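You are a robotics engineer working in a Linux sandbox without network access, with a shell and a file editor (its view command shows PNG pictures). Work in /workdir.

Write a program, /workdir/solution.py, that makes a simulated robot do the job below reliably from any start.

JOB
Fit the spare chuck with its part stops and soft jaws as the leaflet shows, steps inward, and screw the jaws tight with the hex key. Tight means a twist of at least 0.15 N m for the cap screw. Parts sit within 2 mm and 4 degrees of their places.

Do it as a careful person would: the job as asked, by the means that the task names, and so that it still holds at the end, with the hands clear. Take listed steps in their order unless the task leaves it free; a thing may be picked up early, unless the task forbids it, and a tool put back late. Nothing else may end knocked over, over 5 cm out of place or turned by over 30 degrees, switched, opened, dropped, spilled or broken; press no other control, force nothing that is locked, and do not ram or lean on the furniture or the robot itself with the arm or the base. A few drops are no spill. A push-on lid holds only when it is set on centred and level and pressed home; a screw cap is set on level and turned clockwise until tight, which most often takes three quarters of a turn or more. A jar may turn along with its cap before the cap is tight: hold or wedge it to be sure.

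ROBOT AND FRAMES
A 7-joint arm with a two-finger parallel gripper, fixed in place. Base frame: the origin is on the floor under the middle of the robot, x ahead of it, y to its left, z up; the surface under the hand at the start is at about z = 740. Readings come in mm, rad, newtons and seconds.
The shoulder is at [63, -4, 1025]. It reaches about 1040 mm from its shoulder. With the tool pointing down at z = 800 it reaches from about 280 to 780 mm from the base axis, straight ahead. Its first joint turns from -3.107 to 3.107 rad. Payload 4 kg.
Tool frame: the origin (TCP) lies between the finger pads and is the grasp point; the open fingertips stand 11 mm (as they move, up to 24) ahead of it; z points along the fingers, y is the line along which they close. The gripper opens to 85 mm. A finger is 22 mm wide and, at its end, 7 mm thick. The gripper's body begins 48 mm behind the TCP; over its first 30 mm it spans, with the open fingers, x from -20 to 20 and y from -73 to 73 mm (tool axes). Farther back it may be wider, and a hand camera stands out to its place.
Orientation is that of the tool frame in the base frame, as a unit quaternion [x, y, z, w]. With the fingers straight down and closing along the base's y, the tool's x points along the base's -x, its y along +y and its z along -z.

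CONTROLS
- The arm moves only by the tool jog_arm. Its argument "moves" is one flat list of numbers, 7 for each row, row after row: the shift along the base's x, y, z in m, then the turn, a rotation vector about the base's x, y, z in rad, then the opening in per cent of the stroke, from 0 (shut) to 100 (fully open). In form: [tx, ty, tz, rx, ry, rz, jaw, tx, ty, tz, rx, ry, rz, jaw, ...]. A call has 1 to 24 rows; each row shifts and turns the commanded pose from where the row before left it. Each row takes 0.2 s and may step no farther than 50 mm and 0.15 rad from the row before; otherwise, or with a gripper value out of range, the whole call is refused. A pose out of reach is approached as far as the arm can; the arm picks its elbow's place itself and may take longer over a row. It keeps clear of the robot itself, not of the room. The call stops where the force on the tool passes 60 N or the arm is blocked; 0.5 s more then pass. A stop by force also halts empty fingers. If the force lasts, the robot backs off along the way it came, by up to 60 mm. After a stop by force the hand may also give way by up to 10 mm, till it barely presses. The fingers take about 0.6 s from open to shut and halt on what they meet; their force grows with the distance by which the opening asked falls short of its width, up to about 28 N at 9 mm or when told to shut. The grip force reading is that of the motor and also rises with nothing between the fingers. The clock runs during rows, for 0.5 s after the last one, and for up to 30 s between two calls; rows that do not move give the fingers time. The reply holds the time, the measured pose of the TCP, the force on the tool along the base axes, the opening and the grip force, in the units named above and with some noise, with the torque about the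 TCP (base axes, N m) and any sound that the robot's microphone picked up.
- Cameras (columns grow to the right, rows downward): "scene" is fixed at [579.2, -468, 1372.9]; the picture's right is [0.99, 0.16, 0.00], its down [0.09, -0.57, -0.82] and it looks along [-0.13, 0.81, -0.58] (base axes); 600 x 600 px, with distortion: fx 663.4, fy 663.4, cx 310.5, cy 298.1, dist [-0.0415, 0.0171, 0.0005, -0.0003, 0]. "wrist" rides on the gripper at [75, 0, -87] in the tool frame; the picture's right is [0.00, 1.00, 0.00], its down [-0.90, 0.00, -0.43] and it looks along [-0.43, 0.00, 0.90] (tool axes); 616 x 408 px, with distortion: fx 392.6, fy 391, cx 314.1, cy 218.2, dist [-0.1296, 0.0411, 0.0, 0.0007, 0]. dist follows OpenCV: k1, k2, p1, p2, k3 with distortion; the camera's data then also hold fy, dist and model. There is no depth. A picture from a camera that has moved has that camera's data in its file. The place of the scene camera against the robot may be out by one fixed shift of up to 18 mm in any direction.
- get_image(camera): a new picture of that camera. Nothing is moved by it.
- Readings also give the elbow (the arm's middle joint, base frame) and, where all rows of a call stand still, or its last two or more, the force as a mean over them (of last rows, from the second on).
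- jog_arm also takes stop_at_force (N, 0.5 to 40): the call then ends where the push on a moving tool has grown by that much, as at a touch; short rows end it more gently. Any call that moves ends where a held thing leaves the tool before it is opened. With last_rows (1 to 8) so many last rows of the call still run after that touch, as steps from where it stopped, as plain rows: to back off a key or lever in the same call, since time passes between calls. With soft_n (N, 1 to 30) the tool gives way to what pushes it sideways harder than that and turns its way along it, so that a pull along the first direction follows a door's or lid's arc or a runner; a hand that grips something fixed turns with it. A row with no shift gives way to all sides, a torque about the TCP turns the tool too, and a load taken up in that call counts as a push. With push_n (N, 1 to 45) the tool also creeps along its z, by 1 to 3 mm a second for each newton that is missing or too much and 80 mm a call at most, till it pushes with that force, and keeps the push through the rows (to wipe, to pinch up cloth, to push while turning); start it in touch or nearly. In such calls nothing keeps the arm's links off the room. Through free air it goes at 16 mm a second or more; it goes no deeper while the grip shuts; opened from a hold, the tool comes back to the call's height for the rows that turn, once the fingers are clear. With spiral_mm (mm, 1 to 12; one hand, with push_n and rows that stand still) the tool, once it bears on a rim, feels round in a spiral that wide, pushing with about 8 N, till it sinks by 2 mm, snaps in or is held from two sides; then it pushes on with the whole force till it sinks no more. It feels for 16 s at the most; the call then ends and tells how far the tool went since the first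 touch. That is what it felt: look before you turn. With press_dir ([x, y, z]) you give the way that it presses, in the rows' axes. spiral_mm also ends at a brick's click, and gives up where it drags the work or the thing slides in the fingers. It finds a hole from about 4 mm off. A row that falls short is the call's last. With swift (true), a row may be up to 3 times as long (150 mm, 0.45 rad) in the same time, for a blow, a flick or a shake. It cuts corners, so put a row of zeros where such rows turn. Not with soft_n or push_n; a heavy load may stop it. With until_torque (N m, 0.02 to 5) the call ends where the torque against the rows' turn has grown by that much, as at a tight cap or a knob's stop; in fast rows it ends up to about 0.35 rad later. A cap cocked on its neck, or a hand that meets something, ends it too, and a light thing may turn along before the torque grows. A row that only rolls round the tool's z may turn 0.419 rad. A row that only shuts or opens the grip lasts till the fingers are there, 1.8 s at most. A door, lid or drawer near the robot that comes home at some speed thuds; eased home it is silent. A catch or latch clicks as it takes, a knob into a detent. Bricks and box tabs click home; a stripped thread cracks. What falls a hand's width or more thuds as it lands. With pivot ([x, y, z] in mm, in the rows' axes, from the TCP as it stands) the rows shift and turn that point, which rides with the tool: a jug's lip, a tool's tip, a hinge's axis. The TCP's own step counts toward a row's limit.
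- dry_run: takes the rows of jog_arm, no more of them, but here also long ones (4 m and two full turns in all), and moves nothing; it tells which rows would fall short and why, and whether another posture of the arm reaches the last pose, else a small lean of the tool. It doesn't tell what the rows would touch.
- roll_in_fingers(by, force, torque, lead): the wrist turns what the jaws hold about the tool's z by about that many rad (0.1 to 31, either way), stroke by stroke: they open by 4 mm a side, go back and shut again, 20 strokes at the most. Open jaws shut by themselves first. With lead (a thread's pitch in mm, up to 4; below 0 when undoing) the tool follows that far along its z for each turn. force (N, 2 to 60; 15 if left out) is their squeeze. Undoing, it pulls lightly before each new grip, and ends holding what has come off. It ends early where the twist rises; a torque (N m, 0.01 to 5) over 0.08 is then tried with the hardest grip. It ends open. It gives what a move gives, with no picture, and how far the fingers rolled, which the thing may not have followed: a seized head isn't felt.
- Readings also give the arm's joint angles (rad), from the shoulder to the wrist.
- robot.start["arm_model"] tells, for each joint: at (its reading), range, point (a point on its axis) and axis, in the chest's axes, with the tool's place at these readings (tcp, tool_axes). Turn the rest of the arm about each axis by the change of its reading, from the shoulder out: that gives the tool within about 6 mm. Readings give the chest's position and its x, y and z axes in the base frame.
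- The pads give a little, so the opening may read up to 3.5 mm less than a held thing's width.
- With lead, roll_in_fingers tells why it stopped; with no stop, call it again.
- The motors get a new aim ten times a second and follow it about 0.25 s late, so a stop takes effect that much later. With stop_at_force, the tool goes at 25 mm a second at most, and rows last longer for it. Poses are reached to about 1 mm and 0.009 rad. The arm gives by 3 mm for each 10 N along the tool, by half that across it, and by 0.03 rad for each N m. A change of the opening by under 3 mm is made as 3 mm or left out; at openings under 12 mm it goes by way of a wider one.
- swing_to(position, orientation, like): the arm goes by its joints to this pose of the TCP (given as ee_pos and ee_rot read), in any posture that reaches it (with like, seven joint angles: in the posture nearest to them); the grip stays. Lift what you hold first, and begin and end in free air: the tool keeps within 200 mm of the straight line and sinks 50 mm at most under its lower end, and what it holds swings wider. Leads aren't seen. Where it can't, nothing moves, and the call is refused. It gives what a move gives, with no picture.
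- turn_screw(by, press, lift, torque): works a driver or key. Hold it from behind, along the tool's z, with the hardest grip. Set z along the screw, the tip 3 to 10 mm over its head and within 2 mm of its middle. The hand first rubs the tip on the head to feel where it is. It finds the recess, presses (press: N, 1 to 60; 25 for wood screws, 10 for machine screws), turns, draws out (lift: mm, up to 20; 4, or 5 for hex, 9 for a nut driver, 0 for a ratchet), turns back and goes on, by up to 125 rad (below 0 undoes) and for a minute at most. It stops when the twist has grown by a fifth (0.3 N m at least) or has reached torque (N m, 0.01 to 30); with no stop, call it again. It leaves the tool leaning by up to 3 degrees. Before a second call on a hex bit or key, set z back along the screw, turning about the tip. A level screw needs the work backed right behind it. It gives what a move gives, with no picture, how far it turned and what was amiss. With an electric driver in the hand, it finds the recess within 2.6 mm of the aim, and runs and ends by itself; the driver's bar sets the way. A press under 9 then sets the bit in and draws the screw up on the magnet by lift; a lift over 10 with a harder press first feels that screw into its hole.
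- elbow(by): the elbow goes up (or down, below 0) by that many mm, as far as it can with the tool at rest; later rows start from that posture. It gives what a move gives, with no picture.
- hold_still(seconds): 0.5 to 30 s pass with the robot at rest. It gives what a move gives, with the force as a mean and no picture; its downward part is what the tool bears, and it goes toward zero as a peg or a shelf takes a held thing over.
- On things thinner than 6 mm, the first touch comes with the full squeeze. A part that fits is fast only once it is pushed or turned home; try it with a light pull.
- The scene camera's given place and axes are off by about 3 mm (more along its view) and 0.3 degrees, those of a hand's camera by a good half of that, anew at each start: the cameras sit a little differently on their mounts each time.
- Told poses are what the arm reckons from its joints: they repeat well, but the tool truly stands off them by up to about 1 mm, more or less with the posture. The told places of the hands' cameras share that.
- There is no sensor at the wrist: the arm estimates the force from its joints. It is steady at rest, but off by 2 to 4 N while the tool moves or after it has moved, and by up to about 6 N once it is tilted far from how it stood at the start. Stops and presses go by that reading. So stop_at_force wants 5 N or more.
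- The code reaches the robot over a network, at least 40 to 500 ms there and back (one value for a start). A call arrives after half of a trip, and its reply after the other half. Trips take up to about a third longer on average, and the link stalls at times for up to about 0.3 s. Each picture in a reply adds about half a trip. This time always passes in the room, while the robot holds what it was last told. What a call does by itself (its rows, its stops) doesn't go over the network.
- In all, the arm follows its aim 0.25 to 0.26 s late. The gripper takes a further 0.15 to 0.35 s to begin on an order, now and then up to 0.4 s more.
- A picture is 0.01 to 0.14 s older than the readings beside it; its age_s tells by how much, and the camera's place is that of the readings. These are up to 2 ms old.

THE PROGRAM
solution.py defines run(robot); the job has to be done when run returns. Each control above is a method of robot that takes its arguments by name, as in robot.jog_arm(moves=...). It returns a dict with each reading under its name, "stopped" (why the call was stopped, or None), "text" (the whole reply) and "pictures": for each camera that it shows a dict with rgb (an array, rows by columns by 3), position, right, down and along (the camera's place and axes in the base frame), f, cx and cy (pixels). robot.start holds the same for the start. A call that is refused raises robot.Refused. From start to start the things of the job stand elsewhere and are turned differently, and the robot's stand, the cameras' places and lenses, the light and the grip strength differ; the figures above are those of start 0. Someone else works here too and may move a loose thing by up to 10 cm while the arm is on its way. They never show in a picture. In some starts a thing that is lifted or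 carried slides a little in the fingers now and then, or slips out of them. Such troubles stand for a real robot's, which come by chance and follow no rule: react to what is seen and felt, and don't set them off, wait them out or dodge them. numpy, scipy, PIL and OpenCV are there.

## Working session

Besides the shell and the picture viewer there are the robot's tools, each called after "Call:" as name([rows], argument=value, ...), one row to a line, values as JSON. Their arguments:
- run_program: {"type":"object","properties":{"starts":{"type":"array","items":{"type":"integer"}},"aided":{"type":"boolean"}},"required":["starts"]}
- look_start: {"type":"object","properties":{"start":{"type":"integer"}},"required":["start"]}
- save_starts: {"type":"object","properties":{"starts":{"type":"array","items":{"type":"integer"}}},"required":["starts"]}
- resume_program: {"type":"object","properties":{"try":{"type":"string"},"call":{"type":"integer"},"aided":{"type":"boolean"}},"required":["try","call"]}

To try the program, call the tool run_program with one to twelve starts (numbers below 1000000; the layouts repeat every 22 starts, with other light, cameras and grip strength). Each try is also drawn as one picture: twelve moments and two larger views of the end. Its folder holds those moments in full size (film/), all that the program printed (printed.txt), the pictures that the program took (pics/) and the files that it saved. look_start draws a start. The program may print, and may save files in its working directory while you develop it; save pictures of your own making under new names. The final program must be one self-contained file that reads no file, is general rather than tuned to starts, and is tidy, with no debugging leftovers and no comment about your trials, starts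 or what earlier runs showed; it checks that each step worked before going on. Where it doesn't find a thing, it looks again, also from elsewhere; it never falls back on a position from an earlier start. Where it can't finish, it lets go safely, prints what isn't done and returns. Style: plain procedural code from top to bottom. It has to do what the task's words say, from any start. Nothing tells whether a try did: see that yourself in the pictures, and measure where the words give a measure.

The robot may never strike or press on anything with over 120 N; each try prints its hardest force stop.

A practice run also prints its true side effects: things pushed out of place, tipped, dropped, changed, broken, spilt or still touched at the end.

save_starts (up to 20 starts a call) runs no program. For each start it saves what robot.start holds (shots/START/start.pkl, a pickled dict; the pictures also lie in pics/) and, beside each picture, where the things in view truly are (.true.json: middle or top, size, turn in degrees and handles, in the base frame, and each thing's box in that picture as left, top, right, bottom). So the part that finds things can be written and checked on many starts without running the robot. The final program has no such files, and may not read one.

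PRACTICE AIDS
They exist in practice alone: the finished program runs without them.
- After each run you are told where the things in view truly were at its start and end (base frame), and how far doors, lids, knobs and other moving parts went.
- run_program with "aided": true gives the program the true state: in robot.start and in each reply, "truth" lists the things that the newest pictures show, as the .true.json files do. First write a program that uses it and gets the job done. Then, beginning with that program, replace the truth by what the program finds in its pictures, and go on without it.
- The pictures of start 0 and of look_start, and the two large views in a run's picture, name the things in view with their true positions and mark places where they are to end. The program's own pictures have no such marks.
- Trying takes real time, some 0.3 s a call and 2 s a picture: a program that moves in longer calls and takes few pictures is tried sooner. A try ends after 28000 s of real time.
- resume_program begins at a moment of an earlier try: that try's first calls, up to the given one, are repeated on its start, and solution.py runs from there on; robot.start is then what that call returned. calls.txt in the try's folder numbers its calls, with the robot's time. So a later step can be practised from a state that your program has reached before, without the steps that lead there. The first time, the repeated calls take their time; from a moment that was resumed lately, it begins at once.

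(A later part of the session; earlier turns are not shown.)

```bash
cd /workdir; cat dev/p4_arm.py dev/p5_survey.py dev/p6_plan.py
```

```text
# ---------------------------------------------------------------- the arm's reach and room

SHOULDER = np.array([60.0, 0.0, 1025.0])
UPPER_ARM, FOREARM, HAND = 420.9, 314.4, 309.5
MAST = np.array([-56.0, 165.0])
REACH, FULL_OPENING = 729.0, 85.0


def tool_at(q):
    upper = rot_z(q[0]) @ rot_y(q[1])
    fore = upper @ rot_z(-q[2]) @ rot_y(q[3])
    hand = fore @ rot_z(-q[4]) @ rot_y(q[5]) @ rot_z(np.pi - q[6])
    return frame(SHOULDER + upper @ [0, -11.8, UPPER_ARM] + fore @ [0, 12.8, FOREARM] + HAND * hand[:, 2], hand)


def span(T):
    """How far the wrist is from the shoulder."""
    return np.linalg.norm(backed(T, HAND)[:3, 3] - SHOULDER)


def outward(point):
    return bearing(point - SHOULDER)


def posture(T, near=None):
    """The easiest elbow-up joint angles for this tool pose, as (cost, angles); the cost is inf out of reach."""
    wrist, length = backed(T, HAND)[:3, 3] - SHOULDER, span(T)
    best = (np.inf, None)
    if not 270 < length < REACH:
        return best
    q4 = np.arccos((length ** 2 - UPPER_ARM ** 2 - FOREARM ** 2) / (2 * UPPER_ARM * FOREARM))
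    along = wrist / length
    above = unit(UP - along * along[2])
    beside = np.array([-along[1], along[0], 0]) / np.hypot(along[0], along[1])
    lift = np.arcsin(FOREARM * np.sin(q4) / length)
    for swivel in (0, -0.25, 0.25, -0.5, 0.5, -0.8, 0.8):
        cost = abs(swivel) + max(length - 695, 0) / 25 + max(380 - length, 0) / 50
        if cost >= best[0]:
            break
        upper = along * np.cos(lift) + np.sin(lift) * (above * np.cos(swivel) + beside * np.sin(swivel))
        q1, q2 = bearing(upper), np.arccos(upper[2])
        if upper[:2] @ along[:2] < 0:
            q1, q2 = wrap(q1 + np.pi), -q2
        A = rot_z(q1) @ rot_y(q2)
        q3 = -bearing(A.T @ (wrist - UPPER_ARM * upper))
        M = (A @ rot_z(-q3) @ rot_y(q4)).T @ T[:3, :3] @ rot_z(np.pi)
        q5, q6, q7 = -bearing(M[:, 2]), np.arccos(np.clip(M[2, 2], -1, 1)), -np.arctan2(M[2, 1], -M[2, 0])
        if abs(q5) > np.pi / 2:
            q5, q6, q7 = wrap(q5 + np.pi), -q6, wrap(q7 + np.pi)
        q = np.array([q1, q2, q3, q4, q5, q6, q7])
        elbow = UPPER_ARM * upper
        links = SHOULDER + np.vstack([np.linspace(0 * elbow, elbow, 8), np.linspace(elbow, wrist, 8)])
        if abs(q6) > 1.95 or abs(q7) > 2.85 or np.linalg.norm(links[:, :2] - MAST, axis=1).min() < 114:
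            continue
        cost += 3 * max(0.35 - abs(q6), 0) + 2 * max(abs(q7) - 2.5, 0) + 0.3 * max(abs(q3) - 0.6, 0)
        cost += 0 if near is None else 0.7 * np.abs(q - near).max()
        if cost < best[0]:
            best = (cost, q)
    return best


@lru_cache(maxsize=None)
def hand_skin(opening):
    return np.vstack([skin(part, 4 if part[4] < 12 else 6) for part in finger_parts(opening)]
                     + [skin(part, 12) for part in HAND_BODY])


def load_skin(kind, grip):
    return apply(grip, np.vstack([skin(part, 5) for part in SHAPES[kind]]))


def room(job, solid, T, points, boldness=1.0):
    """How far these points of a tool at T are from the solids, or from the table, which counts as boldness lower."""
    points = apply(T, points)
    height = points[:, 2].min() - job['top']
    return min(distance(solid, points).min(), height + boldness if height > 0.3 else 0.0)


def obstacles(job, but=None):
    return solids([thing for thing in job['things'] if thing is not but and thing is not job['held']])


# ---------------------------------------------------------------- moving

def tool_pose(job):
    return frame(job['reading']['ee_pos'], Rotation.from_quat(job['reading']['ee_rot']).as_matrix())


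def order(job, control, **arguments):
    """Give the robot one order, keep its reading and make sure that what it held is still in its fingers."""
    reading = job['reading'] = getattr(job['robot'], control)(**arguments)
    held = job['held']
    if held is not None:
        held['T'] = tool_pose(job) @ held['grip']
        if abs(reading['gripper_width'] - held['width']) > 3.5:
            raise RuntimeError(f"the {held['kind']} slipped")
    return reading['stopped']


def send_rows(job, rows, **options):
    jaw = 100 * job['opening'] / FULL_OPENING
    for first in range(0, len(rows), 24):
        moves = [float(value) for row in rows[first:first + 24] for value in (*(row[:3] / 1000), *row[3:], jaw)]
        stopped = order(job, 'jog_arm', moves=moves, **options)
        if stopped:
            return stopped
    return None


def rows_to(job, goal, step):
    here = tool_pose(job)
    way = np.r_[goal[:3, 3] - here[:3, 3], rot_vector(goal[:3, :3] @ here[:3, :3].T)]
    count = int(max(np.linalg.norm(way[:3]) / step, np.linalg.norm(way[3:]) / 0.1)) + 1
    return [way / count] * count + [np.zeros(6)]


def jog(job, goal, step=20.0):
    """Move the tool in a straight line through free air."""
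    stopped = send_rows(job, rows_to(job, goal, step))
    if stopped and apart_in_space(tool_pose(job), goal) > 8:
        raise RuntimeError(f'the arm stopped: {stopped}')


def jog_exactly(job, goal):
    jog(job, goal)
    if apart_in_space(tool_pose(job), goal) > 0.25:
        jog(job, goal)


def feel(job, goal, force=7.0, step=3.0):
    """Move the tool slowly toward the goal until it touches something. Returns how far short it stays."""
    send_rows(job, rows_to(job, goal, step), stop_at_force=force)
    return apart_in_space(tool_pose(job), goal)


def set_fingers(job, opening):
    if opening != job['opening']:
        job['opening'] = opening
        send_rows(job, [np.zeros(6)])


def raised(q, rise):
    """A posture like q with the tool higher, and nearer to the robot where the reach asks for that."""
    T = tool_at(q)
    for pull in range(0, 200, 25):
        higher = posture(shifted(T, rise * UP - pull * heading(outward(T[:3, 3]))), q)[1]
        if higher is not None:
            return higher
    return q


def between(a, b, step):
    return list(np.linspace(a, b, int(np.abs(b - a).max() / step) + 2)[1:])


def route(job, end):
    """Postures that lead from the present one to end with the hand and its load clear of everything."""
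    start, held, solid = np.array(job['reading']['joint angles']), job['held'], obstacles(job)
    points = hand_skin(round(job['reading']['gripper_width']))[::2]
    if held is not None:
        points = np.vstack([points, load_skin(held['kind'], held['grip'])])
    needed = min(22, *[room(job, solid, tool_at(q), points) - 2 for q in (start, end)])
    routes = []
    for rise in (0, 40, 90, 160, 240):
        stations = [start, raised(start, rise), raised(end, rise), end] if rise else [start, end]
        path = [q for a, b in zip(stations, stations[1:]) for q in between(a, b, 0.04)]
        routes.append((min(room(job, solid, tool_at(q), points) for q in path), stations))
        if routes[-1][0] >= needed:
            break
    gap, stations = max(routes, key=lambda r: r[0])
    if gap < min(needed, 5):
        raise RuntimeError('no clear way for the hand')
    return stations


def swings(stations, most_tilt):
    """The route cut into short swings."""
    for a, b in zip(stations, stations[1:]):
        downs = np.array([tool_at(q)[2, :3] for q in np.linspace(a, b, 15)])
        tilt = np.linalg.norm(np.diff(downs, axis=0), axis=1).sum()
        yield from np.linspace(a, b, int(max(tilt / most_tilt, abs(b[0] - a[0]) / 0.8)) + 2)[1:]


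def travel(job, goal):
    """Take the hand through free air to a pose that is itself in free air."""
    end = posture(goal)[1]
    if end is None:
        raise RuntimeError('out of reach')
    path = list(swings(route(job, end), 0.33 if job['held'] else 1.2))
    for q in path:
        T = goal if q is path[-1] else tool_at(q)
        try:
            stopped = order(job, 'swing_to', position=T[:3, 3].tolist(), like=q.tolist(),
                            orientation=Rotation.from_matrix(T[:3, :3]).as_quat().tolist())
        except job['robot'].Refused:
            stopped = True
        if stopped:
            jog(job, T, 30)


# ---------------------------------------------------------------- looking round

CAMERA_LEAN = np.arcsin(0.4311)
TABLE_HEIGHT = 740.0


def look(job):
    """A picture from the hand's camera, taken at rest."""
    order(job, 'hold_still', seconds=0.5)
    shot = job['robot'].get_image(camera='wrist')['pictures']['wrist']
    return develop(shot, job['trim'], job['reading']['gripper_width'])


def look_at(job, target, away, yaw, slant=0.0):
    """A list with a picture of the target, taken as nearly as can be from that far away with its top toward yaw
    and its axis slanted that way from straight down; an empty one if the hand cannot get there."""
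    options, solid = [], obstacles(job)
    for more in (0, -0.2, 0.2, -0.45, 0.45, 0.7):
        for turn in yaw + np.array([0, -0.5, 0.5, -1, 1, wrap(outward(target) - yaw)]):
            R = hand_axes(turn, CAMERA_LEAN + slant + more)
            T = frame(target - R @ (away * MOUNT[:3, 2] + MOUNT[:3, 3]), R)
            options.append((posture(T)[0] + 3 * abs(more) + abs(turn - yaw), T))
    for cost, T in sorted(options, key=lambda option: option[0]):
        if cost < np.inf and room(job, solid, T, hand_skin(FULL_OPENING)) > 30:
            travel(job, T)
            return [look(job)]
    return []


def locate_chuck(job):
    """The chuck's rough pose: suggested by the scene camera or sought all round, and confirmed from above."""
    face = job['top'] + CHUCK_HEIGHT
    scene = develop(job['robot'].start['pictures']['scene'])
    spots = [T[:3, 3] for T in chuck_guesses(scene, face) if 250 < np.linalg.norm((T[:3, 3] - SHOULDER)[:2]) < 800]
    spots += [SHOULDER * FLAT + 540 * heading(a) + face * UP for a in (0, 0.6, 1.2, -0.6, -1.2, 0.3, 0.9, -0.3, -0.9)]
    for spot in spots:
        slant = np.arctan(max(np.linalg.norm((spot - SHOULDER)[:2]) - 480, 0) / 380)
        for pic in look_at(job, spot, 380 / np.cos(slant), outward(spot), slant):
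            for guess in chuck_guesses(pic, face)[:2]:
                chuck, _ = calibrate(guess, job['trim'], [pic], (8, 5, 3))
                if chuck_agreement(pic, chuck) > 0.55:
                    pics = [pic] + look_at(job, chuck[:3, 3], 330, outward(chuck[:3, 3]))
                    return square_to_plate(calibrate(chuck, job['trim'], pics, (6, 4, 3))[0], pics)
    raise RuntimeError('the chuck was not found')


def sweep(job, chuck, depths, sides):
    """Pictures from above a grid of spots that is laid out in the chuck's frame."""
    spots = [apply(chuck, [x, y, -CHUCK_HEIGHT]) for k, x in enumerate(depths) for y in sides[::(-1) ** k]]
    return [pic for spot in spots for pic in look_at(job, spot, 360, bearing(chuck[:3, 0]))]


def survey(job):
    """Find the chuck, calibrate the hand's camera on it, and find the table, the leaflet and all loose things."""
    set_fingers(job, FULL_OPENING)
    chuck = locate_chuck(job)
    pics = sweep(job, chuck, (85, -120), (420, 210, 0, -210, -420))
    job['things'] = find_leaflet(pics, chuck, job['top']) + chuck_things(chuck)
    views = [(260, 0, 0), (200, 1, 0), (220, 2, -CAMERA_LEAN), (220, 0, -CAMERA_LEAN), (220, -2, -CAMERA_LEAN)]
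    close = [pic for away, turn, slant in views
             for pic in look_at(job, chuck[:3, 3], away, outward(chuck[:3, 3]) + turn, slant)]
    chuck, job['trim'] = calibrate(chuck, job['trim'], close + pics, (8, 6, 4, 2, 2))
    job['top'] = chuck[2, 3] - CHUCK_HEIGHT
    job['table'] = table_outline(pics, chuck, job['top'])
    job['things'] = chuck_things(chuck) + find_leaflet(pics, chuck, job['top'])
    job['chuck'] = job['things'][0]
    job['things'] += find_all(job, pics + close[:1], job['things'], job['table'][:, 0], 0)
    depths = [((job['table'][:, 0] - chuck[:2, 3]) @ chuck[:2, 0]).max() - 40, 260]
    depths += [apply(inverse(chuck), middle(thing))[0] + 110 for thing in job['things'] if thing['kind'] in COUNTS]
    job['things'].append({'kind': 'wall', 'T': chuck @ frame([max(depths), 0, -CHUCK_HEIGHT])})


# ---------------------------------------------------------------- choosing grips

STANDOFF, RISE = 70.0, 45.0
# Where each kind may be gripped: the point between the pads, its width there, a cost, and the headings of the tool's x.
ACROSS, BY_ENDS = [rot_z(0), rot_z(np.pi)], [rot_z(np.pi / 2), rot_z(-np.pi / 2)]
GRIP_POINTS = {
    'stop': [((0, 0, 31), 16, 0, ACROSS[:1]), ((0, 0, 20.5), 41, 4, [LYING['stop'].T @ R for R in BY_ENDS])],
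    'screw': [((0, 0, 39), 13, 0, ACROSS[:1]), ((0, 0, 22), 7.4, 3.5, ACROSS[:1]),
              ((0, 0, 21.7), 44, 3, [LYING['screw'].T @ R for R in BY_ENDS])],
    'jaw': [((2, 0, 19), 26, 0, ACROSS), ((0, 0, 14), 56, 1.5, BY_ENDS)],
    'key': [((0, 0, 87), 16, 0, ACROSS), ((0, 0, 87), 70, 0.8, BY_ENDS)],
}
# Where that point may lie on the pads: along the tool's x, behind the fingertips, a cost.
PAD_SPOTS = [(0, 10, 0), (0, 5, 0.5), (7, 4, 0.7), (-7, 4, 0.7), (8.5, 2.5, 2), (-8.5, 2.5, 2)]
# For each block: what its holes take, the height of their floors and their depth.
HOLES = {'stop block': (['stop'], 9, 13), 'screw block': (['screw', 'key'], 6, 20)}
SPINS = np.array([frame(0, rot_z(k * np.pi / 12)) for k in range(24)])
TABLE = {'kind': 'table', 'T': np.eye(4)}


def make_hold(point, width, cost, turn, lean, x, back):
    tool = frame(point, turn @ hand_axes(0, lean)) @ frame([-x, 0, back - finger_tip(width)])
    return {'grip': inverse(tool), 'width': width, 'cost': cost}


@lru_cache(maxsize=None)
def holds(kind):
    """All ways to hold a thing of this kind. A hold's grip is the thing's pose in the tool frame."""
    every = [make_hold(point, width, cost + more, turn, lean, x, back) for point, width, cost, turns in GRIP_POINTS[kind]
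             for turn in turns for lean in np.radians(np.arange(-150, 151, 15)) for x, back, more in PAD_SPOTS]
    return [hold for hold in every
            if distance(solids([{'kind': kind, 'T': hold['grip']}]), hand_skin(hold['width'] + 2)).min() > 0.5]


def driving_holds():
    """The holds that have the key deep in the fingers with its shaft along the tool's z."""
    return [make_hold((0, 0, 87), 16, 0, turn, 0, 0, 29) for turn in ACROSS]


def tool_poses(kind, pose, hold):
    """The tool poses with level fingers that have this hold on a thing at that pose, each with a cost for its lean."""
    poses = pose @ SPINS[:24 if kind in ('stop', 'screw') else 1] @ inverse(hold['grip'])
    poses = poses[(np.abs(poses[:, 2, 1]) < 0.3) & (poses[:, 2, 2] < 0.2)]
    return list(zip(3 * (1 + poses[:, 2, 2]) + 5 * np.abs(poses[:, 2, 1]), poses))


def best_stance(job, solid, poses, width, rise):
    """Of these tool poses, the best to come to along the fingers and to leave upward, or the other way round."""
    ranked = []
    for cost, T in poses:
        stations = (shifted(T, rise * UP), backed(T, STANDOFF), T)
        if all(span(station) < REACH for station in stations):
            ranked.append((cost + max(posture(station)[0] for station in stations), T))
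    best = {'cost': np.inf}
    for cost, T in sorted(ranked, key=lambda option: option[0]):
        for extra in (14, 8):
            if cost + (14 - extra) / 20 >= best['cost']:
                break
            checks = [(T, width), (T, width + extra), (backed(T, 20), width + extra), (backed(T, 45), width + extra),
                      (backed(T, STANDOFF), width + extra), (shifted(T, 15 * UP), width), (shifted(T, rise * UP), width)]
            gap = np.inf
            for pose, opening in checks:
                gap = min(gap, room(job, solid, pose, hand_skin(opening), 7.0)) if gap > 1.5 else gap
            total = cost + (14 - extra) / 20 + max(8 - gap, 0) ** 2 / 20
            if gap > 1.5 and total < best['cost']:
                best = {'cost': total, 'T': T, 'opening': width + extra}
    return best


def make_seat(anchor, pose, depth, release=None):
    """A place for a thing: it is let go at the pose release, after sinking that deep, and then rests at the pose."""
    undo = inverse(anchor['T'])
    return {'anchor': anchor, 'rest': undo @ pose, 'release': undo @ (pose if release is None else release), 'depth': depth}


def seat_pose(seat, which='rest'):
    return seat['anchor']['T'] @ seat[which]


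def plan_move(job, solid, part, seat, choices, memo):
    """The best of these holds for taking the part to the seat, with the stances at both ends."""
    ends = [(part['T'], max(RISE, part['seat']['depth'] + 15) if part.get('seat') else RISE)]
    ends += [] if seat is None else [(seat_pose(seat, 'release'), max(RISE, seat['depth'] + 15))]
    ranked = []
    for hold in choices:
        poses = [tool_poses(part['kind'], pose, hold) for pose, _ in ends]
        if all(poses):
            ranked.append((hold['cost'] + sum(min(cost for cost, _ in some) for some in poses), hold, poses))
    best = {'cost': np.inf}
    for least, hold, poses in sorted(ranked, key=lambda option: option[0]):
        if least >= best['cost']:
            break
        cost, stances = hold['cost'], []
        for (pose, rise), some in zip(ends, poses):
            name = (pose.tobytes(), hold['grip'].tobytes())
            if cost < best['cost']:
                if name not in memo:
                    memo[name] = dict(best_stance(job, solid, some, hold['width'], rise), rise=rise)
                cost, stances = cost + memo[name]['cost'], stances + [memo[name]]
        if cost < best['cost']:
            best = {'cost': cost, 'part': part, 'seat': seat, 'hold': hold, 'take': stances[0], 'put': stances[-1]}
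    return best


def free_spots(job, solid, near, count):
    """Bare spots of the table within easy reach, as near as may be to that point."""
    disc = np.array([r * heading(a) for r in (0, 30, 60) for a in np.arange(12) * np.pi / 6]) + 8 * UP
    spots = [SHOULDER * FLAT + r * heading(a) + job['top'] * UP for r in range(380, 640, 30) for a in np.arange(-2, 2, 0.05)]
    spots = [(np.linalg.norm(p - near) / 20 + abs(np.linalg.norm((p - SHOULDER)[:2]) - 480) / 15 - distance(solid, p + disc).min(), p)
             for p in spots if on_table(job, p, 70)]
    chosen = []
    for _, p in sorted(spots, key=lambda spot: spot[0]):
        if len(chosen) < count and distance(solid, p + disc).min() > 0 and all(np.linalg.norm(p - q) > 100 for q in chosen):
            chosen.append(p)
    return chosen


def hole_seats(block, hole, depth, kind):
    """The ways to stand a thing in a block's hole. The key is loose there, so it is leant toward the robot."""
    if kind != 'key':
        return [make_seat(block, frame(hole), depth)]
    pivot, tilt = frame(hole + depth / 2 * UP), np.cross(heading(outward(hole)), UP)
    rest, release = (pivot @ frame(0, rot(angle * tilt)) @ frame(-depth / 2 * UP) for angle in (0.12, 0.05))
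    return [make_seat(block, rest @ spin, depth, release @ spin) for spin in SPINS[::2]]


def stopovers(job, solid, part):
    """Seats where a part can wait for a new grip: empty holes in the blocks, or bare table."""
    kind, seats = part['kind'], []
    for block in job['things']:
        kinds, floor, depth = HOLES.get(block['kind'], ([], 0, 0))
        for hole in apply(block['T'], [[x, 0, floor] for x in (-45.5, 0, 45.5)]) if kind in kinds else []:
            if distance(solid, (hole + (depth + 10) * UP)[None])[0] > 8 and np.linalg.norm(hole - part['T'][:3, 3]) > 20:
                seats += hole_seats(block, hole, depth, kind)
    turns = {'jaw': [np.eye(3)] + [ON_SIDE] * int(part['T'][2, 2] < -0.5), 'screw': [LYING['screw']]}.get(kind, [])
    for spot in free_spots(job, solid, part['T'][:3, 3], 2) if turns else []:
        seats += [make_seat(TABLE, resting(kind, spin[:3, :3] @ turn, spot)['T'], 0) for turn in turns for spin in SPINS[::2]]
    return seats


def plan_stopover(job, solid, part, seat, choices):
    """The best move to a stopover from which the part can go on to the seat in one of these holds."""
    best, memo = {'cost': np.inf}, {}
    for stopover in stopovers(job, solid, part):
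        move = plan_move(job, solid, part, stopover, holds(part['kind']), memo)
        if move['cost'] < best['cost']:
            waiting = {'kind': part['kind'], 'T': seat_pose(stopover), 'seat': stopover}
            move['cost'] += min(plan_move(job, solid, waiting, seat, choices, memo)['cost'], 30 - 10 * waiting['T'][2, 2])
            best = min(best, move, key=lambda m: m['cost'])
    return best


def plan_next(job, parts, seats, choices):
    """The next move toward having one of the parts on each of the seats."""
    memo, solid = {}, [obstacles(job, part) for part in parts]
    moves = [[plan_move(job, others, part, seat, choices, memo) for seat in seats] for part, others in zip(parts, solid)]
    costs = np.minimum([[move['cost'] for move in row] for row in moves], 12)
    pairs = sorted(zip(*linear_sum_assignment(costs)), key=lambda pair: costs[pair])
    i, k = pairs[0]
    if costs[i, k] < 6:
        return moves[i][k]
    detour = plan_stopover(job, solid[i], parts[i], seats[k], choices)
    move = moves[i][k] if moves[i][k]['cost'] < detour['cost'] + 2 else detour
    if move['cost'] == np.inf:
        raise RuntimeError(f"no way to grip the {parts[i]['kind']}")
    return move
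```

```bash
cd /workdir; cat dev/p7_handle.py dev/z_debug.py tmp/x2.py tmp/lib.py; cat tmp/t17.py
```

```text
# ---------------------------------------------------------------- picking and placing

def of_kind(job, kind):
    return [thing for thing in job['things'] if thing['kind'] == kind]


def refit_anchor(job, anchor, pics):
    """The chuck or a block as these pictures show it, which takes out the arm's own error in that posture."""
    if anchor['kind'] == 'table':
        return anchor
    solid = solids([thing for thing in job['things'] if thing is not anchor and thing['kind'] != 'master jaw'])
    spread = [1, 1, 0.5, 0, 0, 0.002] if anchor['kind'] == 'chuck' else [2, 2, 0.3, 0, 0, 0.02]
    seen = fit(anchor, pics, solid, spread, (6, 4, 3))
    score, views = agreement(seen, pics, solid)
    log('  anchor', anchor['kind'], seen['T'][:3, 3] - anchor['T'][:3, 3], round(score, 2), round(views, 2))
    if score < 0.3 and views > 0.3 and anchor['kind'] != 'chuck':
        raise RuntimeError(f"the {anchor['kind']} is not where it was")
    return seen if score > 0.4 and views > 0.15 else anchor


def refit(job, thing, pics):
    """The thing as these pictures show it near its known pose, with a score and the number of views."""
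    solid, seat = obstacles(job, thing), thing.get('seat')
    if seat and seat['anchor']['kind'] in BLOCKS:
        motion = refit_anchor(job, seat['anchor'], pics)['T'] @ inverse(seat['anchor']['T'])
        thing, tilt = dict(thing, T=motion @ thing['T']), 1.5 / seat['depth']
        pivot = frame(apply(thing['T'], seat['depth'] / 2 * UP))
        seen = fit(thing, pics, solid, [0.4, 0.4, 0, tilt, tilt, 0.1], (12, 8, 5, 3), pivot)
    else:
        seen = fit(thing, pics, solid, [3, 3, 0, 0, 0, 0.1], (8, 5, 3))
    score, views = agreement(seen, pics, solid)
    return dict(seen, score=score, views=views)


def check_grip(job, pics):
    """Measure how the held thing lies between the fingers, as it may have slid or swung there."""
    held, tool, solid = job['held'], tool_pose(job), obstacles(job)
    pads = tool @ frame([0, 0, finger_tip(held['width']) - 8])
    seen = fit(held, pics, solid, [2, 0.3, 2, 0, 0.1, 0], (8, 5, 3), pads)
    change = inverse(pads) @ seen['T'] @ inverse(held['T']) @ pads
    log('  grip', change[:3, 3], np.degrees(rot_vector(change[:3, :3])), 'tip', seen['T'][:3, 3] - held['T'][:3, 3], np.round(agreement(held, pics, solid), 2), np.round(agreement(seen, pics, solid), 2))
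    log('   ', tell(held))
    note('grip', job, pics)


def take(job, move):
    """Look at the part from close by, grip it and lift it."""
    part, hold, stance = move['part'], move['hold'], move['take']
    set_fingers(job, stance['opening'])
    travel(job, backed(stance['T'], STANDOFF))
    pics = [look(job)]
    seen = refit(job, part, pics)
    log('  seen', seen['T'][:3, 3] - part['T'][:3, 3], round(seen['views'], 2), tell(seen))
    note('take', job, pics, part=part)
    if seen['score'] < 0.4 and seen['views'] > 0.2:
        raise RuntimeError(f"the {part['kind']} is not where it was")
    goal = seen['T'] @ inverse(part['T']) @ stance['T'] if seen['views'] > 0.2 else stance['T']
    part['T'] = goal @ hold['grip']
    jog(job, backed(goal, 45))
    if feel(job, backed(goal, 12), step=5) > 3:
        raise RuntimeError('the fingers met something')
    jog_exactly(job, backed(goal, 12))
    if feel(job, goal) > 2.5:
        raise RuntimeError('the fingers met something')
    missed = (goal[:3, 3] - tool_pose(job)[:3, 3]) @ goal[:3, :3] * [1, 0, 1]
    set_fingers(job, 0.0)
    width = job['reading']['gripper_width']
    if not -3.5 < width - hold['width'] < 2:
        raise RuntimeError(f"the {part['kind']} was not caught")
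    part.update(grip=shifted(hold['grip'], missed), width=width, seat=None)
    job['held'] = part
    jog(job, shifted(tool_pose(job), stance['rise'] * UP), 8)


def sink(job, goal, slack):
    """Lower what is held to the goal, feeling round for the hole if it meets a rim. Tells whether it got there."""
    feel(job, shifted(goal, -1.5 * UP), force=8.0, step=2.5)
    log('  sunk', tool_pose(job)[:3, 3] - goal[:3, 3])
    if tool_pose(job)[2, 3] - goal[2, 3] > slack:
        send_rows(job, [np.zeros(6)] * 2, push_n=10, spiral_mm=4, press_dir=[0, 0, -1])
        log('  spiral', tool_pose(job)[:3, 3] - goal[:3, 3])
    return tool_pose(job)[2, 3] - goal[2, 3] < slack + 1


def let_go(job, opening):
    job['held'] = None
    set_fingers(job, opening)
    here = tool_pose(job)
    jog(job, backed(here, 20), 5)
    jog(job, backed(here, STANDOFF))


def put(job, move):
    """Carry the held part over its seat, aim it by a picture, set it in and let go."""
    part, seat, stance = move['part'], move['seat'], move['put']
    release = inverse(seat['anchor']['T']) @ stance['T'] @ move['hold']['grip']
    travel(job, shifted(stance['T'], stance['rise'] * UP))
    for _ in range(3):
        pics = [look(job)]
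        check_grip(job, pics)
        goal = refit_anchor(job, seat['anchor'], pics)['T'] @ release @ inverse(part['grip'])
        hover = shifted(goal, (seat['depth'] + 4) * UP)
        jog(job, shifted(hover, 10 * UP))
        if feel(job, hover) < 2.5:
            jog_exactly(job, hover)
            if sink(job, goal, 1.5 if part['kind'] == 'jaw' else 3.0):
                break
        jog(job, shifted(tool_pose(job), 10 * UP), 5)
        jog(job, shifted(goal, stance['rise'] * UP))
    else:
        raise RuntimeError(f"the {part['kind']} does not go in")
    let_go(job, stance['opening'])
    part.update(T=seat_pose(seat), seat=seat)
    pics = [look(job)]
    seen = fit(part, pics, obstacles(job, part), [2, 2, 2, 0.03, 0.03, 0.05], (6, 4, 3))
    log('  placed', seen['T'][:3, 3] - part['T'][:3, 3], np.round(agreement(seen, pics, obstacles(job, part)), 2), tell(seen))
    note('placed', job, pics, part=part)


def back_off(job):
    """Take the hand out from among the things, along its fingers or upward."""
    here, solid, points = tool_pose(job), obstacles(job), hand_skin(round(job['reading']['gripper_width']))
    ways = [backed(here, 60), shifted(here, 60 * UP)]
    jog(job, max(ways, key=lambda T: room(job, solid, shifted(here, (T[:3, 3] - here[:3, 3]) / 3), points) - 50 * (span(T) > REACH)), 10)


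def restock(job, pics, points, margin):
    """Bring the list of things up to date with these pictures."""
    for thing in [thing for thing in job['things'] if thing['kind'] in COUNTS]:
        if not (thing.get('seat') and thing['seat']['anchor'] is job['chuck']):
            seen = refit(job, thing, pics)
            if seen['views'] > 0.5 and seen['score'] < 0.45:
                log('  gone', tell(seen))
                job['things'] = [other for other in job['things'] if other is not thing]
            elif seen['views'] > 0.9:
                thing['T'] = seen['T']
    found = find_all(job, pics, job['things'], points, margin)
    for t in found: log('  found', tell(t))
    job['things'] += found


def missing(job):
    return [kind for kind, count in COUNTS.items() if len(of_kind(job, kind)) < count]


def recover(job):
    """After a trouble: empty the hand, then look afresh at the things round that place, or at the whole table."""
    held, spot = job['held'], apply(tool_pose(job), [0, 0, 50]) * FLAT + job['top'] * UP
    job['held'] = None
    job['things'] = [thing for thing in job['things'] if thing is not held]
    set_fingers(job, min(max(job['opening'], job['reading']['gripper_width'] + 8), FULL_OPENING))
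    back_off(job)
    set_fingers(job, FULL_OPENING)
    pics = [pic for turn in (0, 1.6, -1.6) for pic in look_at(job, spot, 330, outward(spot) + turn, -0.3 * bool(turn))]
    note('recover', job, pics)
    restock(job, pics, [spot], 220)
    if missing(job):
        restock(job, pics + sweep(job, job['chuck']['T'], (85, -120), (420, 210, 0, -210, -420)), job['table'][:, 0], 0)


def persist(job, step, *arguments):
    """Do a step, and after a trouble look again and start it anew."""
    for _ in range(4):
        try:
            return step(job, *arguments)
        except RuntimeError as trouble:
            print(f'{trouble}: looking again')
            recover(job)
    return step(job, *arguments)


def fit_parts(job, kind):
    """Put a part of this kind on each of its seats on the chuck."""
    for _ in range(12):
        parts = of_kind(job, kind)
        seats = [seat for seat in job['seats'][kind] if not any(part.get('seat') is seat for part in parts)]
        loose = [part for part in parts if not any(part.get('seat') is seat for seat in job['seats'][kind])]
        if not seats:
            return
        if not loose:
            raise RuntimeError(f'a {kind} is missing')
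        move = plan_next(job, loose, seats, holds(kind))
        log('MOVE', desc(move)); milestone(job)
        take(job, move)
        put(job, move)
    raise RuntimeError(f'the {kind}s are not all in place')


# ================================================================ development harness (not in the final program)
import builtins, pickle, time, types, traceback
np.set_printoptions(suppress=True, linewidth=250, precision=2)
REC = {'n': 0, 'pic': 0, 'truth': {}}
def log(*a): builtins.print(*a, file=open('log.txt', 'a'))
def print(*a): builtins.print(*a); log('PRINT', *a)
def wrap_robot(robot):
    def make(name):
        def call(**k):
            REC['n'] += 1
            short = {a: (f'{len(v)//7} rows' if a == 'moves' else np.round(v, 2).tolist() if isinstance(v, list) else v) for a, v in k.items() if a not in ('orientation', 'like')}
            try: r = getattr(robot, name)(**k)
            except robot.Refused as e:
                log(f"#{REC['n']} {name} {short} like {np.round(k.get('like', []), 2)} REFUSED {e}"); pickle.dump((name, k, str(e)), open('record.pkl', 'ab')); raise
            pickle.dump((name, k, r), open('record.pkl', 'ab'))
            if name == 'get_image':
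                REC['truth'] = r.get('truth') or []; log(f"#{REC['n']} picture {REC['pic']}"); REC['pic'] += 1
            elif name != 'hold_still' or k['seconds'] > 0.5:
                extra = {a: r[a] for a in ('stopped', 'heard', 'turned', 'the tool went since the first touch', 'mean force') if r.get(a) is not None and (a != 'mean force' or 'stop_at_force' in k or 'push_n' in k or name == 'hold_still')}
                log(f"#{REC['n']} t{r['t']} {name} {short} -> {r['ee_pos']} w{r['gripper_width']} F{r['force']} T{r['torque']} q{np.round(r['joint angles'], 2).tolist()}", extra or '')
            return r
        return call
    pickle.dump(('start', {}, robot.start), open('record.pkl', 'wb'))
    return types.SimpleNamespace(start=robot.start, Refused=robot.Refused, **{n: make(n) for n in ('jog_arm', 'swing_to', 'get_image', 'hold_still', 'turn_screw', 'dry_run', 'elbow', 'roll_in_fingers')})
TRUE_NAME = {'stop': 'part stop', 'screw': 'cap screw', 'jaw': 'soft jaw', 'key': 'hex key'}
def tell(t):
    m = middle(t); T = t['T']
    c = [u for u in REC['truth'] if u['name'] == TRUE_NAME.get(t['kind'], t['kind']) and np.linalg.norm(m - u['centre']) < 25]
    tr = min(c, key=lambda u: np.linalg.norm(m - u['centre'])) if c else None
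    return f"{t['kind']} mid {m} yaw {np.degrees(bearing(T[:3, 0])):.1f} tilt {np.degrees(np.arccos(np.clip(T[2, 2], -1, 1))):.1f} score {t.get('score', 0):.2f}" + (f" TRUE {tr['centre']} yaw {tr['yaw']} tilt {tr['tilt']} z {tr['foot_top_z']}" if tr else '')
def desc(m):
    g=m['hold']['grip']; o=f"{m['part']['kind']:5s} r{np.linalg.norm((m['part']['T'][:3,3]-SHOULDER)[:2]):.0f} cost {m['cost']:.1f} w{m['hold']['width']} hc{m['hold']['cost']}"
    for e in ('take','put'):
        T=m[e]['T']; o+=f" | {e} c{m[e]['cost']:.1f} lean {np.degrees(np.arccos(-T[2,2])):.0f} open {m[e]['opening']} span {span(T):.0f}"
    return o+' -> '+(m['seat']['anchor']['kind'] if m['seat'] else 'hand')
def milestone(job):
    log('MILESTONE', REC['n']); pickle.dump({k: v for k, v in job.items() if k not in ('robot', 'reading')}, open(f"job_{REC['n']}.pkl", 'wb'))
def note(what, job, pics, **more):
    state = {k: v for k, v in job.items() if k != 'robot'}
    state['reading'] = {k: v for k, v in job['reading'].items() if k not in ('pictures', 'text')}
    pickle.dump((what, REC['pic'] - len(pics), len(pics), state, more), open('notes.pkl', 'ab'))
def restore(robot, f):
    job = pickle.load(open(f, 'rb')); job.update(robot=robot, reading=robot.start); REC['n'] = int(f.split('_')[-1][:-4]); return job

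SEATS = {'stop': (-35.06, -13, 13, 0), 'jaw': (52.3, 6, 3.5, 0), 'screw': (52.3, 3, 20, 14)}
def run(robot):
    robot = wrap_robot(robot)
    job = {'robot': robot, 'reading': robot.start, 'opening': FULL_OPENING, 'trim': np.eye(4), 'top': TABLE_HEIGHT, 'things': [], 'held': None}
    try:
        survey(job)
        for t in job['things']: log(tell(t))
        chuck = job['chuck']
        job['seats'] = {kind: [make_seat(chuck, chuck['T'] @ third @ frame([r, 0, z]), depth, chuck['T'] @ third @ frame([r, 0, z + drop])) for third in THIRDS] for kind, (r, z, depth, drop) in SEATS.items()}
        for kind in SEATS: persist(job, fit_parts, kind)
        milestone(job)
        look_at(job, chuck['T'][:3, 3], 300, outward(chuck['T'][:3, 3]))
        print('t', job['reading']['t'], 'cpu', time.process_time())
    except Exception: print(traceback.format_exc())
import pickle, glob, time, sys, os
for _f in sorted(glob.glob('/workdir/dev/p[0-9]_*.py')): exec(compile(open(_f).read(),_f,'exec'))
np.set_printoptions(suppress=True,linewidth=200,precision=2)
def loadpic(f,trim=np.eye(4),opening=None):
    r=pickle.load(open(f,'rb')); shot=r['pictures']['wrist']
    p=develop(shot,trim,opening if opening is not None else r['arm']['gripper_width']); p['rgb']=shot['rgb']; p['truth']=r.get('truth'); return p
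def draw(pic,things,sc=2,col=(0,255,0),marks=None,im=None):
    if im is None: im=cv2.resize(pic['rgb'][:,:,::-1],None,fx=sc,fy=sc,interpolation=cv2.INTER_CUBIC)
    for t in things:
        for part in SHAPES[t['kind']]:
            uv=(project(pic,apply(t['T'],corners(part)))+0.5)*sc-0.5
            cv2.polylines(im,[cv2.convexHull(np.round(uv*16).astype(np.int32))],True,col,1,cv2.LINE_AA,4)
    for m in marks or []:
        for uv in m['uv']: cv2.circle(im,tuple(np.round(((uv+0.5)*sc-0.5)*16).astype(int)),20,(0,255,255),-1,cv2.LINE_AA,4)
    return im
def crop(pic,im,p,sc,r):
    uv=(project(pic,np.array(p,float))+0.5)*sc
    return cv2.getRectSubPix(im,(int(2*r*sc),int(2*r*sc)),(float(uv[0]),float(uv[1])))
def grid(ims,cols,f='tmp/a.png'):
    ims=list(ims)
    while len(ims)%cols: ims.append(np.zeros_like(ims[0]))
    cv2.imwrite(f,np.vstack([np.hstack(ims[i:i+cols]) for i in range(0,len(ims),cols)]))
def records(d):
    out=[]
    with open(d+'/record.pkl','rb') as f:
        while True:
            try: out.append(pickle.load(f))
            except EOFError: break
    return out
NAME={'part stop':'stop','cap screw':'screw','soft jaw':'jaw','hex key':'key'}
def sdir(s): return glob.glob(f'/workdir/runs/01[56]_start{s}')[0]
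def notes(d,kinds=None):
    "yields (what, pics, job, more)"
    shots=[]
    with open(d+'/record.pkl','rb') as f:
        while True:
            try: n,k,r=pickle.load(f)
            except EOFError: break
            if n=='get_image': shots.append((r['pictures']['wrist'],r.get('truth'),w))
            elif not isinstance(r,str): w=r['gripper_width']
    with open(d+'/notes.pkl','rb') as f:
        while True:
            try: what,first,count,job,more=pickle.load(f)
            except EOFError: break
            if kinds and what not in kinds: continue
            pics=[]
            for shot,truth,w in shots[first:first+count]:
                p=develop(shot,job['trim'],w); p['rgb']=shot['rgb']; p['truth']=truth; pics.append(p)
            yield what,pics,job,more
def log(*a): pass
def note(*a,**k): pass
def tell(t): return ''
def label(im,s): cv2.putText(im,s,(4,18),0,0.55,(0,255,255),1,cv2.LINE_AA); return im
def bright(p): p['rgb']=(255*(p['rgb']/255)**0.6).astype(np.uint8); return p
exec(open('/workdir/tmp/lib.py').read())
ims=[]
for d in sys.argv[1:]:
    for what,pics,job,more in notes(d,['grip']):
        p=bright(pics[0]); h=job['held']
        m=edges(p,h,obstacles(job),3)
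        im=draw(p,[],2.5)
        for uv,q in zip(project(p,m['points']),m['uv']):
            cv2.circle(im,tuple(np.round(((uv+0.5)*2.5-0.5)*16).astype(int)),14,(0,255,0),-1,cv2.LINE_AA,4)
        ims.append(label(crop(p,im,middle(h),2.5,95),d[-7:]+h['kind']))
grid(ims[:12],4)
```

View /workdir/start0/pics/000_scene.png

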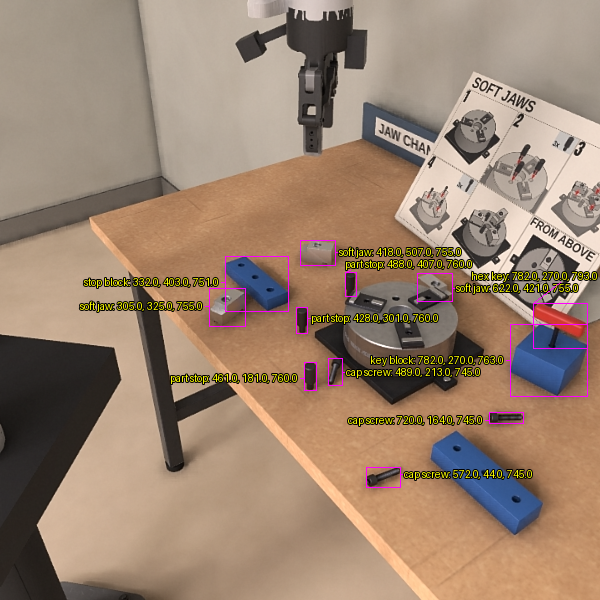

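```bash
cd /workdir; grep -v -E "^#.*(swing_to|picture|jog_arm)" runs/017_start0/log.txt | tail -70 | cut -c1-260
```

```text
stop block mid [332.03 402.99 751.04] yaw 135.0 tilt 0.0 score 0.98 TRUE [332.0, 403.0, 751.0] yaw -45.0 tilt 0 z [740.0, 762.0]
key block mid [781.47 269.29 763.04] yaw 56.8 tilt 0.0 score 0.74 TRUE [782.0, 270.0, 763.0] yaw -33.0 tilt 0 z [740.0, 786.0]
jaw mid [305.41 325.02 755.04] yaw 65.4 tilt 0.0 score 0.99 TRUE [305.0, 325.0, 755.0] yaw 65.0 tilt 0 z [740.0, 770.0]
jaw mid [418.17 506.68 755.04] yaw -5.6 tilt 0.0 score 0.96 TRUE [418.0, 507.0, 755.0] yaw -5.0 tilt 0 z [740.0, 770.0]
jaw mid [621.84 420.85 755.04] yaw 132.3 tilt 0.0 score 0.92 TRUE [622.0, 421.0, 755.0] yaw 132.0 tilt 0 z [740.0, 770.0]
key mid [780.8  270.2  793.54] yaw 146.9 tilt 1.0 score 0.89 TRUE [782.0, 270.0, 793.0] yaw -33.0 tilt 0 z [746.0, 841.0]
screw mid [572.1   43.42 745.6 ] yaw -142.1 tilt 85.0 score 0.99 TRUE [572.0, 44.0, 745.0] yaw -33.0 tilt 85 z [735.0, 755.0]
stop mid [487.71 407.23 760.54] yaw -0.4 tilt 0.0 score 0.98 TRUE [488.0, 407.0, 760.0] yaw 87.0 tilt 0 z [740.0, 781.0]
screw mid [719.67 163.3  745.6 ] yaw -164.8 tilt 85.0 score 0.94 TRUE [720.0, 164.0, 745.0] yaw 86.0 tilt 85 z [735.0, 755.0]
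stop mid [428.28 301.05 760.54] yaw -0.4 tilt 0.0 score 0.90 TRUE [428.0, 301.0, 760.0] yaw -2.0 tilt 0 z [740.0, 781.0]
stop mid [460.95 180.76 760.54] yaw 1.5 tilt 0.0 score 0.90 TRUE [461.0, 181.0, 760.0] yaw 134.0 tilt 0 z [740.0, 781.0]
screw mid [488.6  212.61 745.6 ] yaw 86.1 tilt 85.0 score 0.89 TRUE [489.0, 213.0, 745.0] yaw -165.0 tilt 85 z [735.0, 755.0]
wall mid [ 937.59  654.74 1240.04] yaw 45.0 tilt 0.0 score 0.00
MOVE stop  r440 cost 0.4 w16 hc0 | take c0.0 lean 0 open 30 span 445 | put c0.4 lean 0 open 30 span 610 -> chuck
MILESTONE 53
  seen [ 0.28  0.17 -0.  ] 1.0 stop mid [461.23 180.92 760.54] yaw 1.2 tilt 0.0 score 0.85 TRUE [461.0, 181.0, 760.0] yaw 134.0 tilt 0 z [740.0, 781.0]
  grip [-0.78  0.17 -0.09] [-0.   -0.19 -0.  ] tip [-0.8  -0.39  0.09] [0.44 0.41] [0.62 0.4 ]
    stop mid [563.82 323.44 853.74] yaw 15.1 tilt 0.2 score 0.90 TRUE [563.0, 323.0, 854.0] yaw 103.0 tilt 1 z [833.0, 874.0]
  anchor chuck [-0.03 -0.44  0.05] 0.9 1
  sunk [ 0.66  0.7  -0.25]
  placed [-0.84  0.11 -1.27] [0.88 0.9 ] stop mid [563.15 323.82 807.26] yaw -75.1 tilt 1.1 score 0.90 TRUE [564.0, 324.0, 808.0] yaw 103.0 tilt 0 z [788.0, 829.0]
MOVE stop  r476 cost 0.4 w16 hc0 | take c0.0 lean 0 open 30 span 481 | put c0.4 lean 0 open 30 span 568 -> chuck
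MILESTONE 79
  seen [ 0.66 -0.09 -0.  ] 1.0 stop mid [428.95 300.96 760.54] yaw -0.6 tilt 0.0 score 0.80 TRUE [428.0, 301.0, 760.0] yaw -2.0 tilt 0 z [740.0, 781.0]
  grip [-0.71 -0.26  0.36] [ 0.   -0.14  0.  ] tip [ 0.37 -0.73 -0.36] [0.45 0.4 ] [0.74 0.4 ]
    stop mid [548.69 265.05 854.14] yaw 135.0 tilt 0.2 score 0.90 TRUE [549.0, 265.0, 854.0] yaw 122.0 tilt 0 z [833.0, 874.0]
  anchor chuck [-0.23 -0.07  0.22] 0.93 1
  sunk [-0.01  0.33  0.28]
  placed [ 0.71 -0.95 -1.63] [0.86 0.9 ] stop mid [548.28 264.41 806.9 ] yaw 45.0 tilt 1.3 score 0.90 TRUE [548.0, 265.0, 808.0] yaw 122.0 tilt 0 z [788.0, 829.0]
MOVE stop  r591 cost 0.4 w16 hc0 | take c0.0 lean 0 open 30 span 595 | put c0.4 lean 0 open 30 span 626 -> chuck
MILESTONE 104
  seen [ 0.26 -0.19 -0.  ] 1.0 stop mid [487.97 407.05 760.54] yaw -0.5 tilt 0.0 score 0.79 TRUE [488.0, 407.0, 760.0] yaw 87.0 tilt 0 z [740.0, 781.0]
  grip [1.33 0.15 1.46] [-0.   -2.45  0.  ] tip [-0.17 -0.08 -1.47] [0.42 0.39] [0.81 0.39]
    stop mid [606.42 280.03 854.04] yaw -105.1 tilt 0.1 score 0.98 TRUE [606.0, 280.0, 852.0] yaw -48.0 tilt 0 z [832.0, 873.0]
  anchor chuck [-0.01 -0.33 -0.08] 0.91 1
  sunk [0.06 0.09 2.08]
  placed [-0.05  0.84 -1.19] [0.86 0.91] stop mid [606.33 281.2  807.35] yaw 164.9 tilt 1.1 score 0.98 TRUE [606.0, 281.0, 808.0] yaw -48.0 tilt 0 z [788.0, 829.0]
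MOVE jaw   r407 cost 0.1 w26 hc0 | take c0.0 lean 0 open 40 span 413 | put c0.1 lean 0 open 40 span 653 -> chuck
MILESTONE 129
  seen [-0.03 -0.15  0.  ] 1.0 jaw mid [305.37 324.87 755.04] yaw 65.4 tilt 0.0 score 1.00 TRUE [305.0, 325.0, 755.0] yaw 65.0 tilt 0 z [740.0, 770.0]
  grip [0.2  0.03 0.34] [ 0.   -1.02 -0.  ] tip [-0.04 -0.09 -0.3 ] [0.3  0.51] [0.63 0.52]
    jaw mid [609.27 326.93 867.94] yaw 45.2 tilt 0.2 score 0.99 TRUE [610.0, 328.0, 868.0] yaw 45.0 tilt 0 z [852.0, 883.0]
  anchor chuck [-0.16 -0.3   0.08] 0.77 0.59
  sunk [0.21 0.43 0.32]
  placed [-0.91 -0.75 -1.67] [1. 1.] jaw mid [609.15 326.37 820.36] yaw 45.2 tilt 2.0 score 0.99 TRUE [610.0, 327.0, 822.0] yaw 45.0 tilt 0 z [807.0, 837.0]
MOVE jaw   r620 cost 0.1 w26 hc0 | take c0.0 lean 0 open 40 span 624 | put c0.1 lean 0 open 40 span 565 -> chuck
MILESTONE 154
  seen [ 0.1  -0.07 -0.  ] 1.0 jaw mid [418.28 506.62 755.04] yaw -5.1 tilt 0.0 score 0.92 TRUE [418.0, 507.0, 755.0] yaw -5.0 tilt 0 z [740.0, 770.0]
PRINT the jaw was not caught: looking again
  gone jaw mid [418.2  505.61 755.04] yaw -4.6 tilt 0.0 score 0.00
  found jaw mid [456.33 417.73 755.04] yaw -2.1 tilt 0.0 score 0.92 TRUE [456.0, 418.0, 755.0] yaw -2.0 tilt 0 z [740.0, 770.0]
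MOVE jaw   r576 cost 0.1 w26 hc0 | take c0.0 lean 0 open 40 span 580 | put c0.1 lean 0 open 40 span 565 -> chuck
MILESTONE 175
  seen [-0.08 -0.27  0.  ] 1.0 jaw mid [456.25 417.45 755.04] yaw -2.3 tilt 0.0 score 1.00 TRUE [456.0, 418.0, 755.0] yaw -2.0 tilt 0 z [740.0, 770.0]
PRINT the jaw slipped: looking again
  found jaw mid [621.93 420.64 755.04] yaw 132.5 tilt 0.0 score 1.00 TRUE [622.0, 421.0, 755.0] yaw 132.0 tilt 0 z [740.0, 770.0]
PRINT no way to grip the jaw: looking again
PRINT no way to grip the jaw: looking again
PRINT Traceback (most recent call last):
  File "solution.py", line 1356, in run
    for kind in SEATS: persist(job, fit_parts, kind)
                       ~~~~~~~^^^^^^^^^^^^^^^^^^^^^^
  File "solution.py", line 1283, in persist
    return step(job, *arguments)
  File "solution.py", line 1296, in fit_parts
    move = plan_next(job, loose, seats, holds(kind))
  File "solution.py", line 1111, in plan_next
    raise RuntimeError(f"no way to grip the {parts[i]['kind']}")
RuntimeError: no way to grip the jaw
```

```bash
cd /workdir; for r in 011 012 013; do echo == $r; ls runs/${r}_start22 | tr '\n' ' '; echo; cut -c1-330 runs/${r}_start22/printed.txt | tail -22; done
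```

```text
== 011
calls.txt film film.png log.txt m0.pkl m1.pkl m2.pkl m3.pkl m4.pkl pics printed.txt solution.py 
== 012
calls.txt film film.png k3.pkl k4.pkl k5.pkl k6.pkl k7.pkl k8.pkl k9.pkl k9s.pkl log.txt pics printed.txt solution.py t0.pkl u0.pkl u1.pkl u2.pkl w4.pkl w5.pkl w6.pkl w7.pkl 
== 013
calls.txt film film.png k0.pkl k1.pkl k2.pkl k3.pkl k4.pkl k5.pkl k6.pkl k7.pkl k8.pkl k9.pkl log.txt pics printed.txt solution.py t0.pkl u0.pkl 
```

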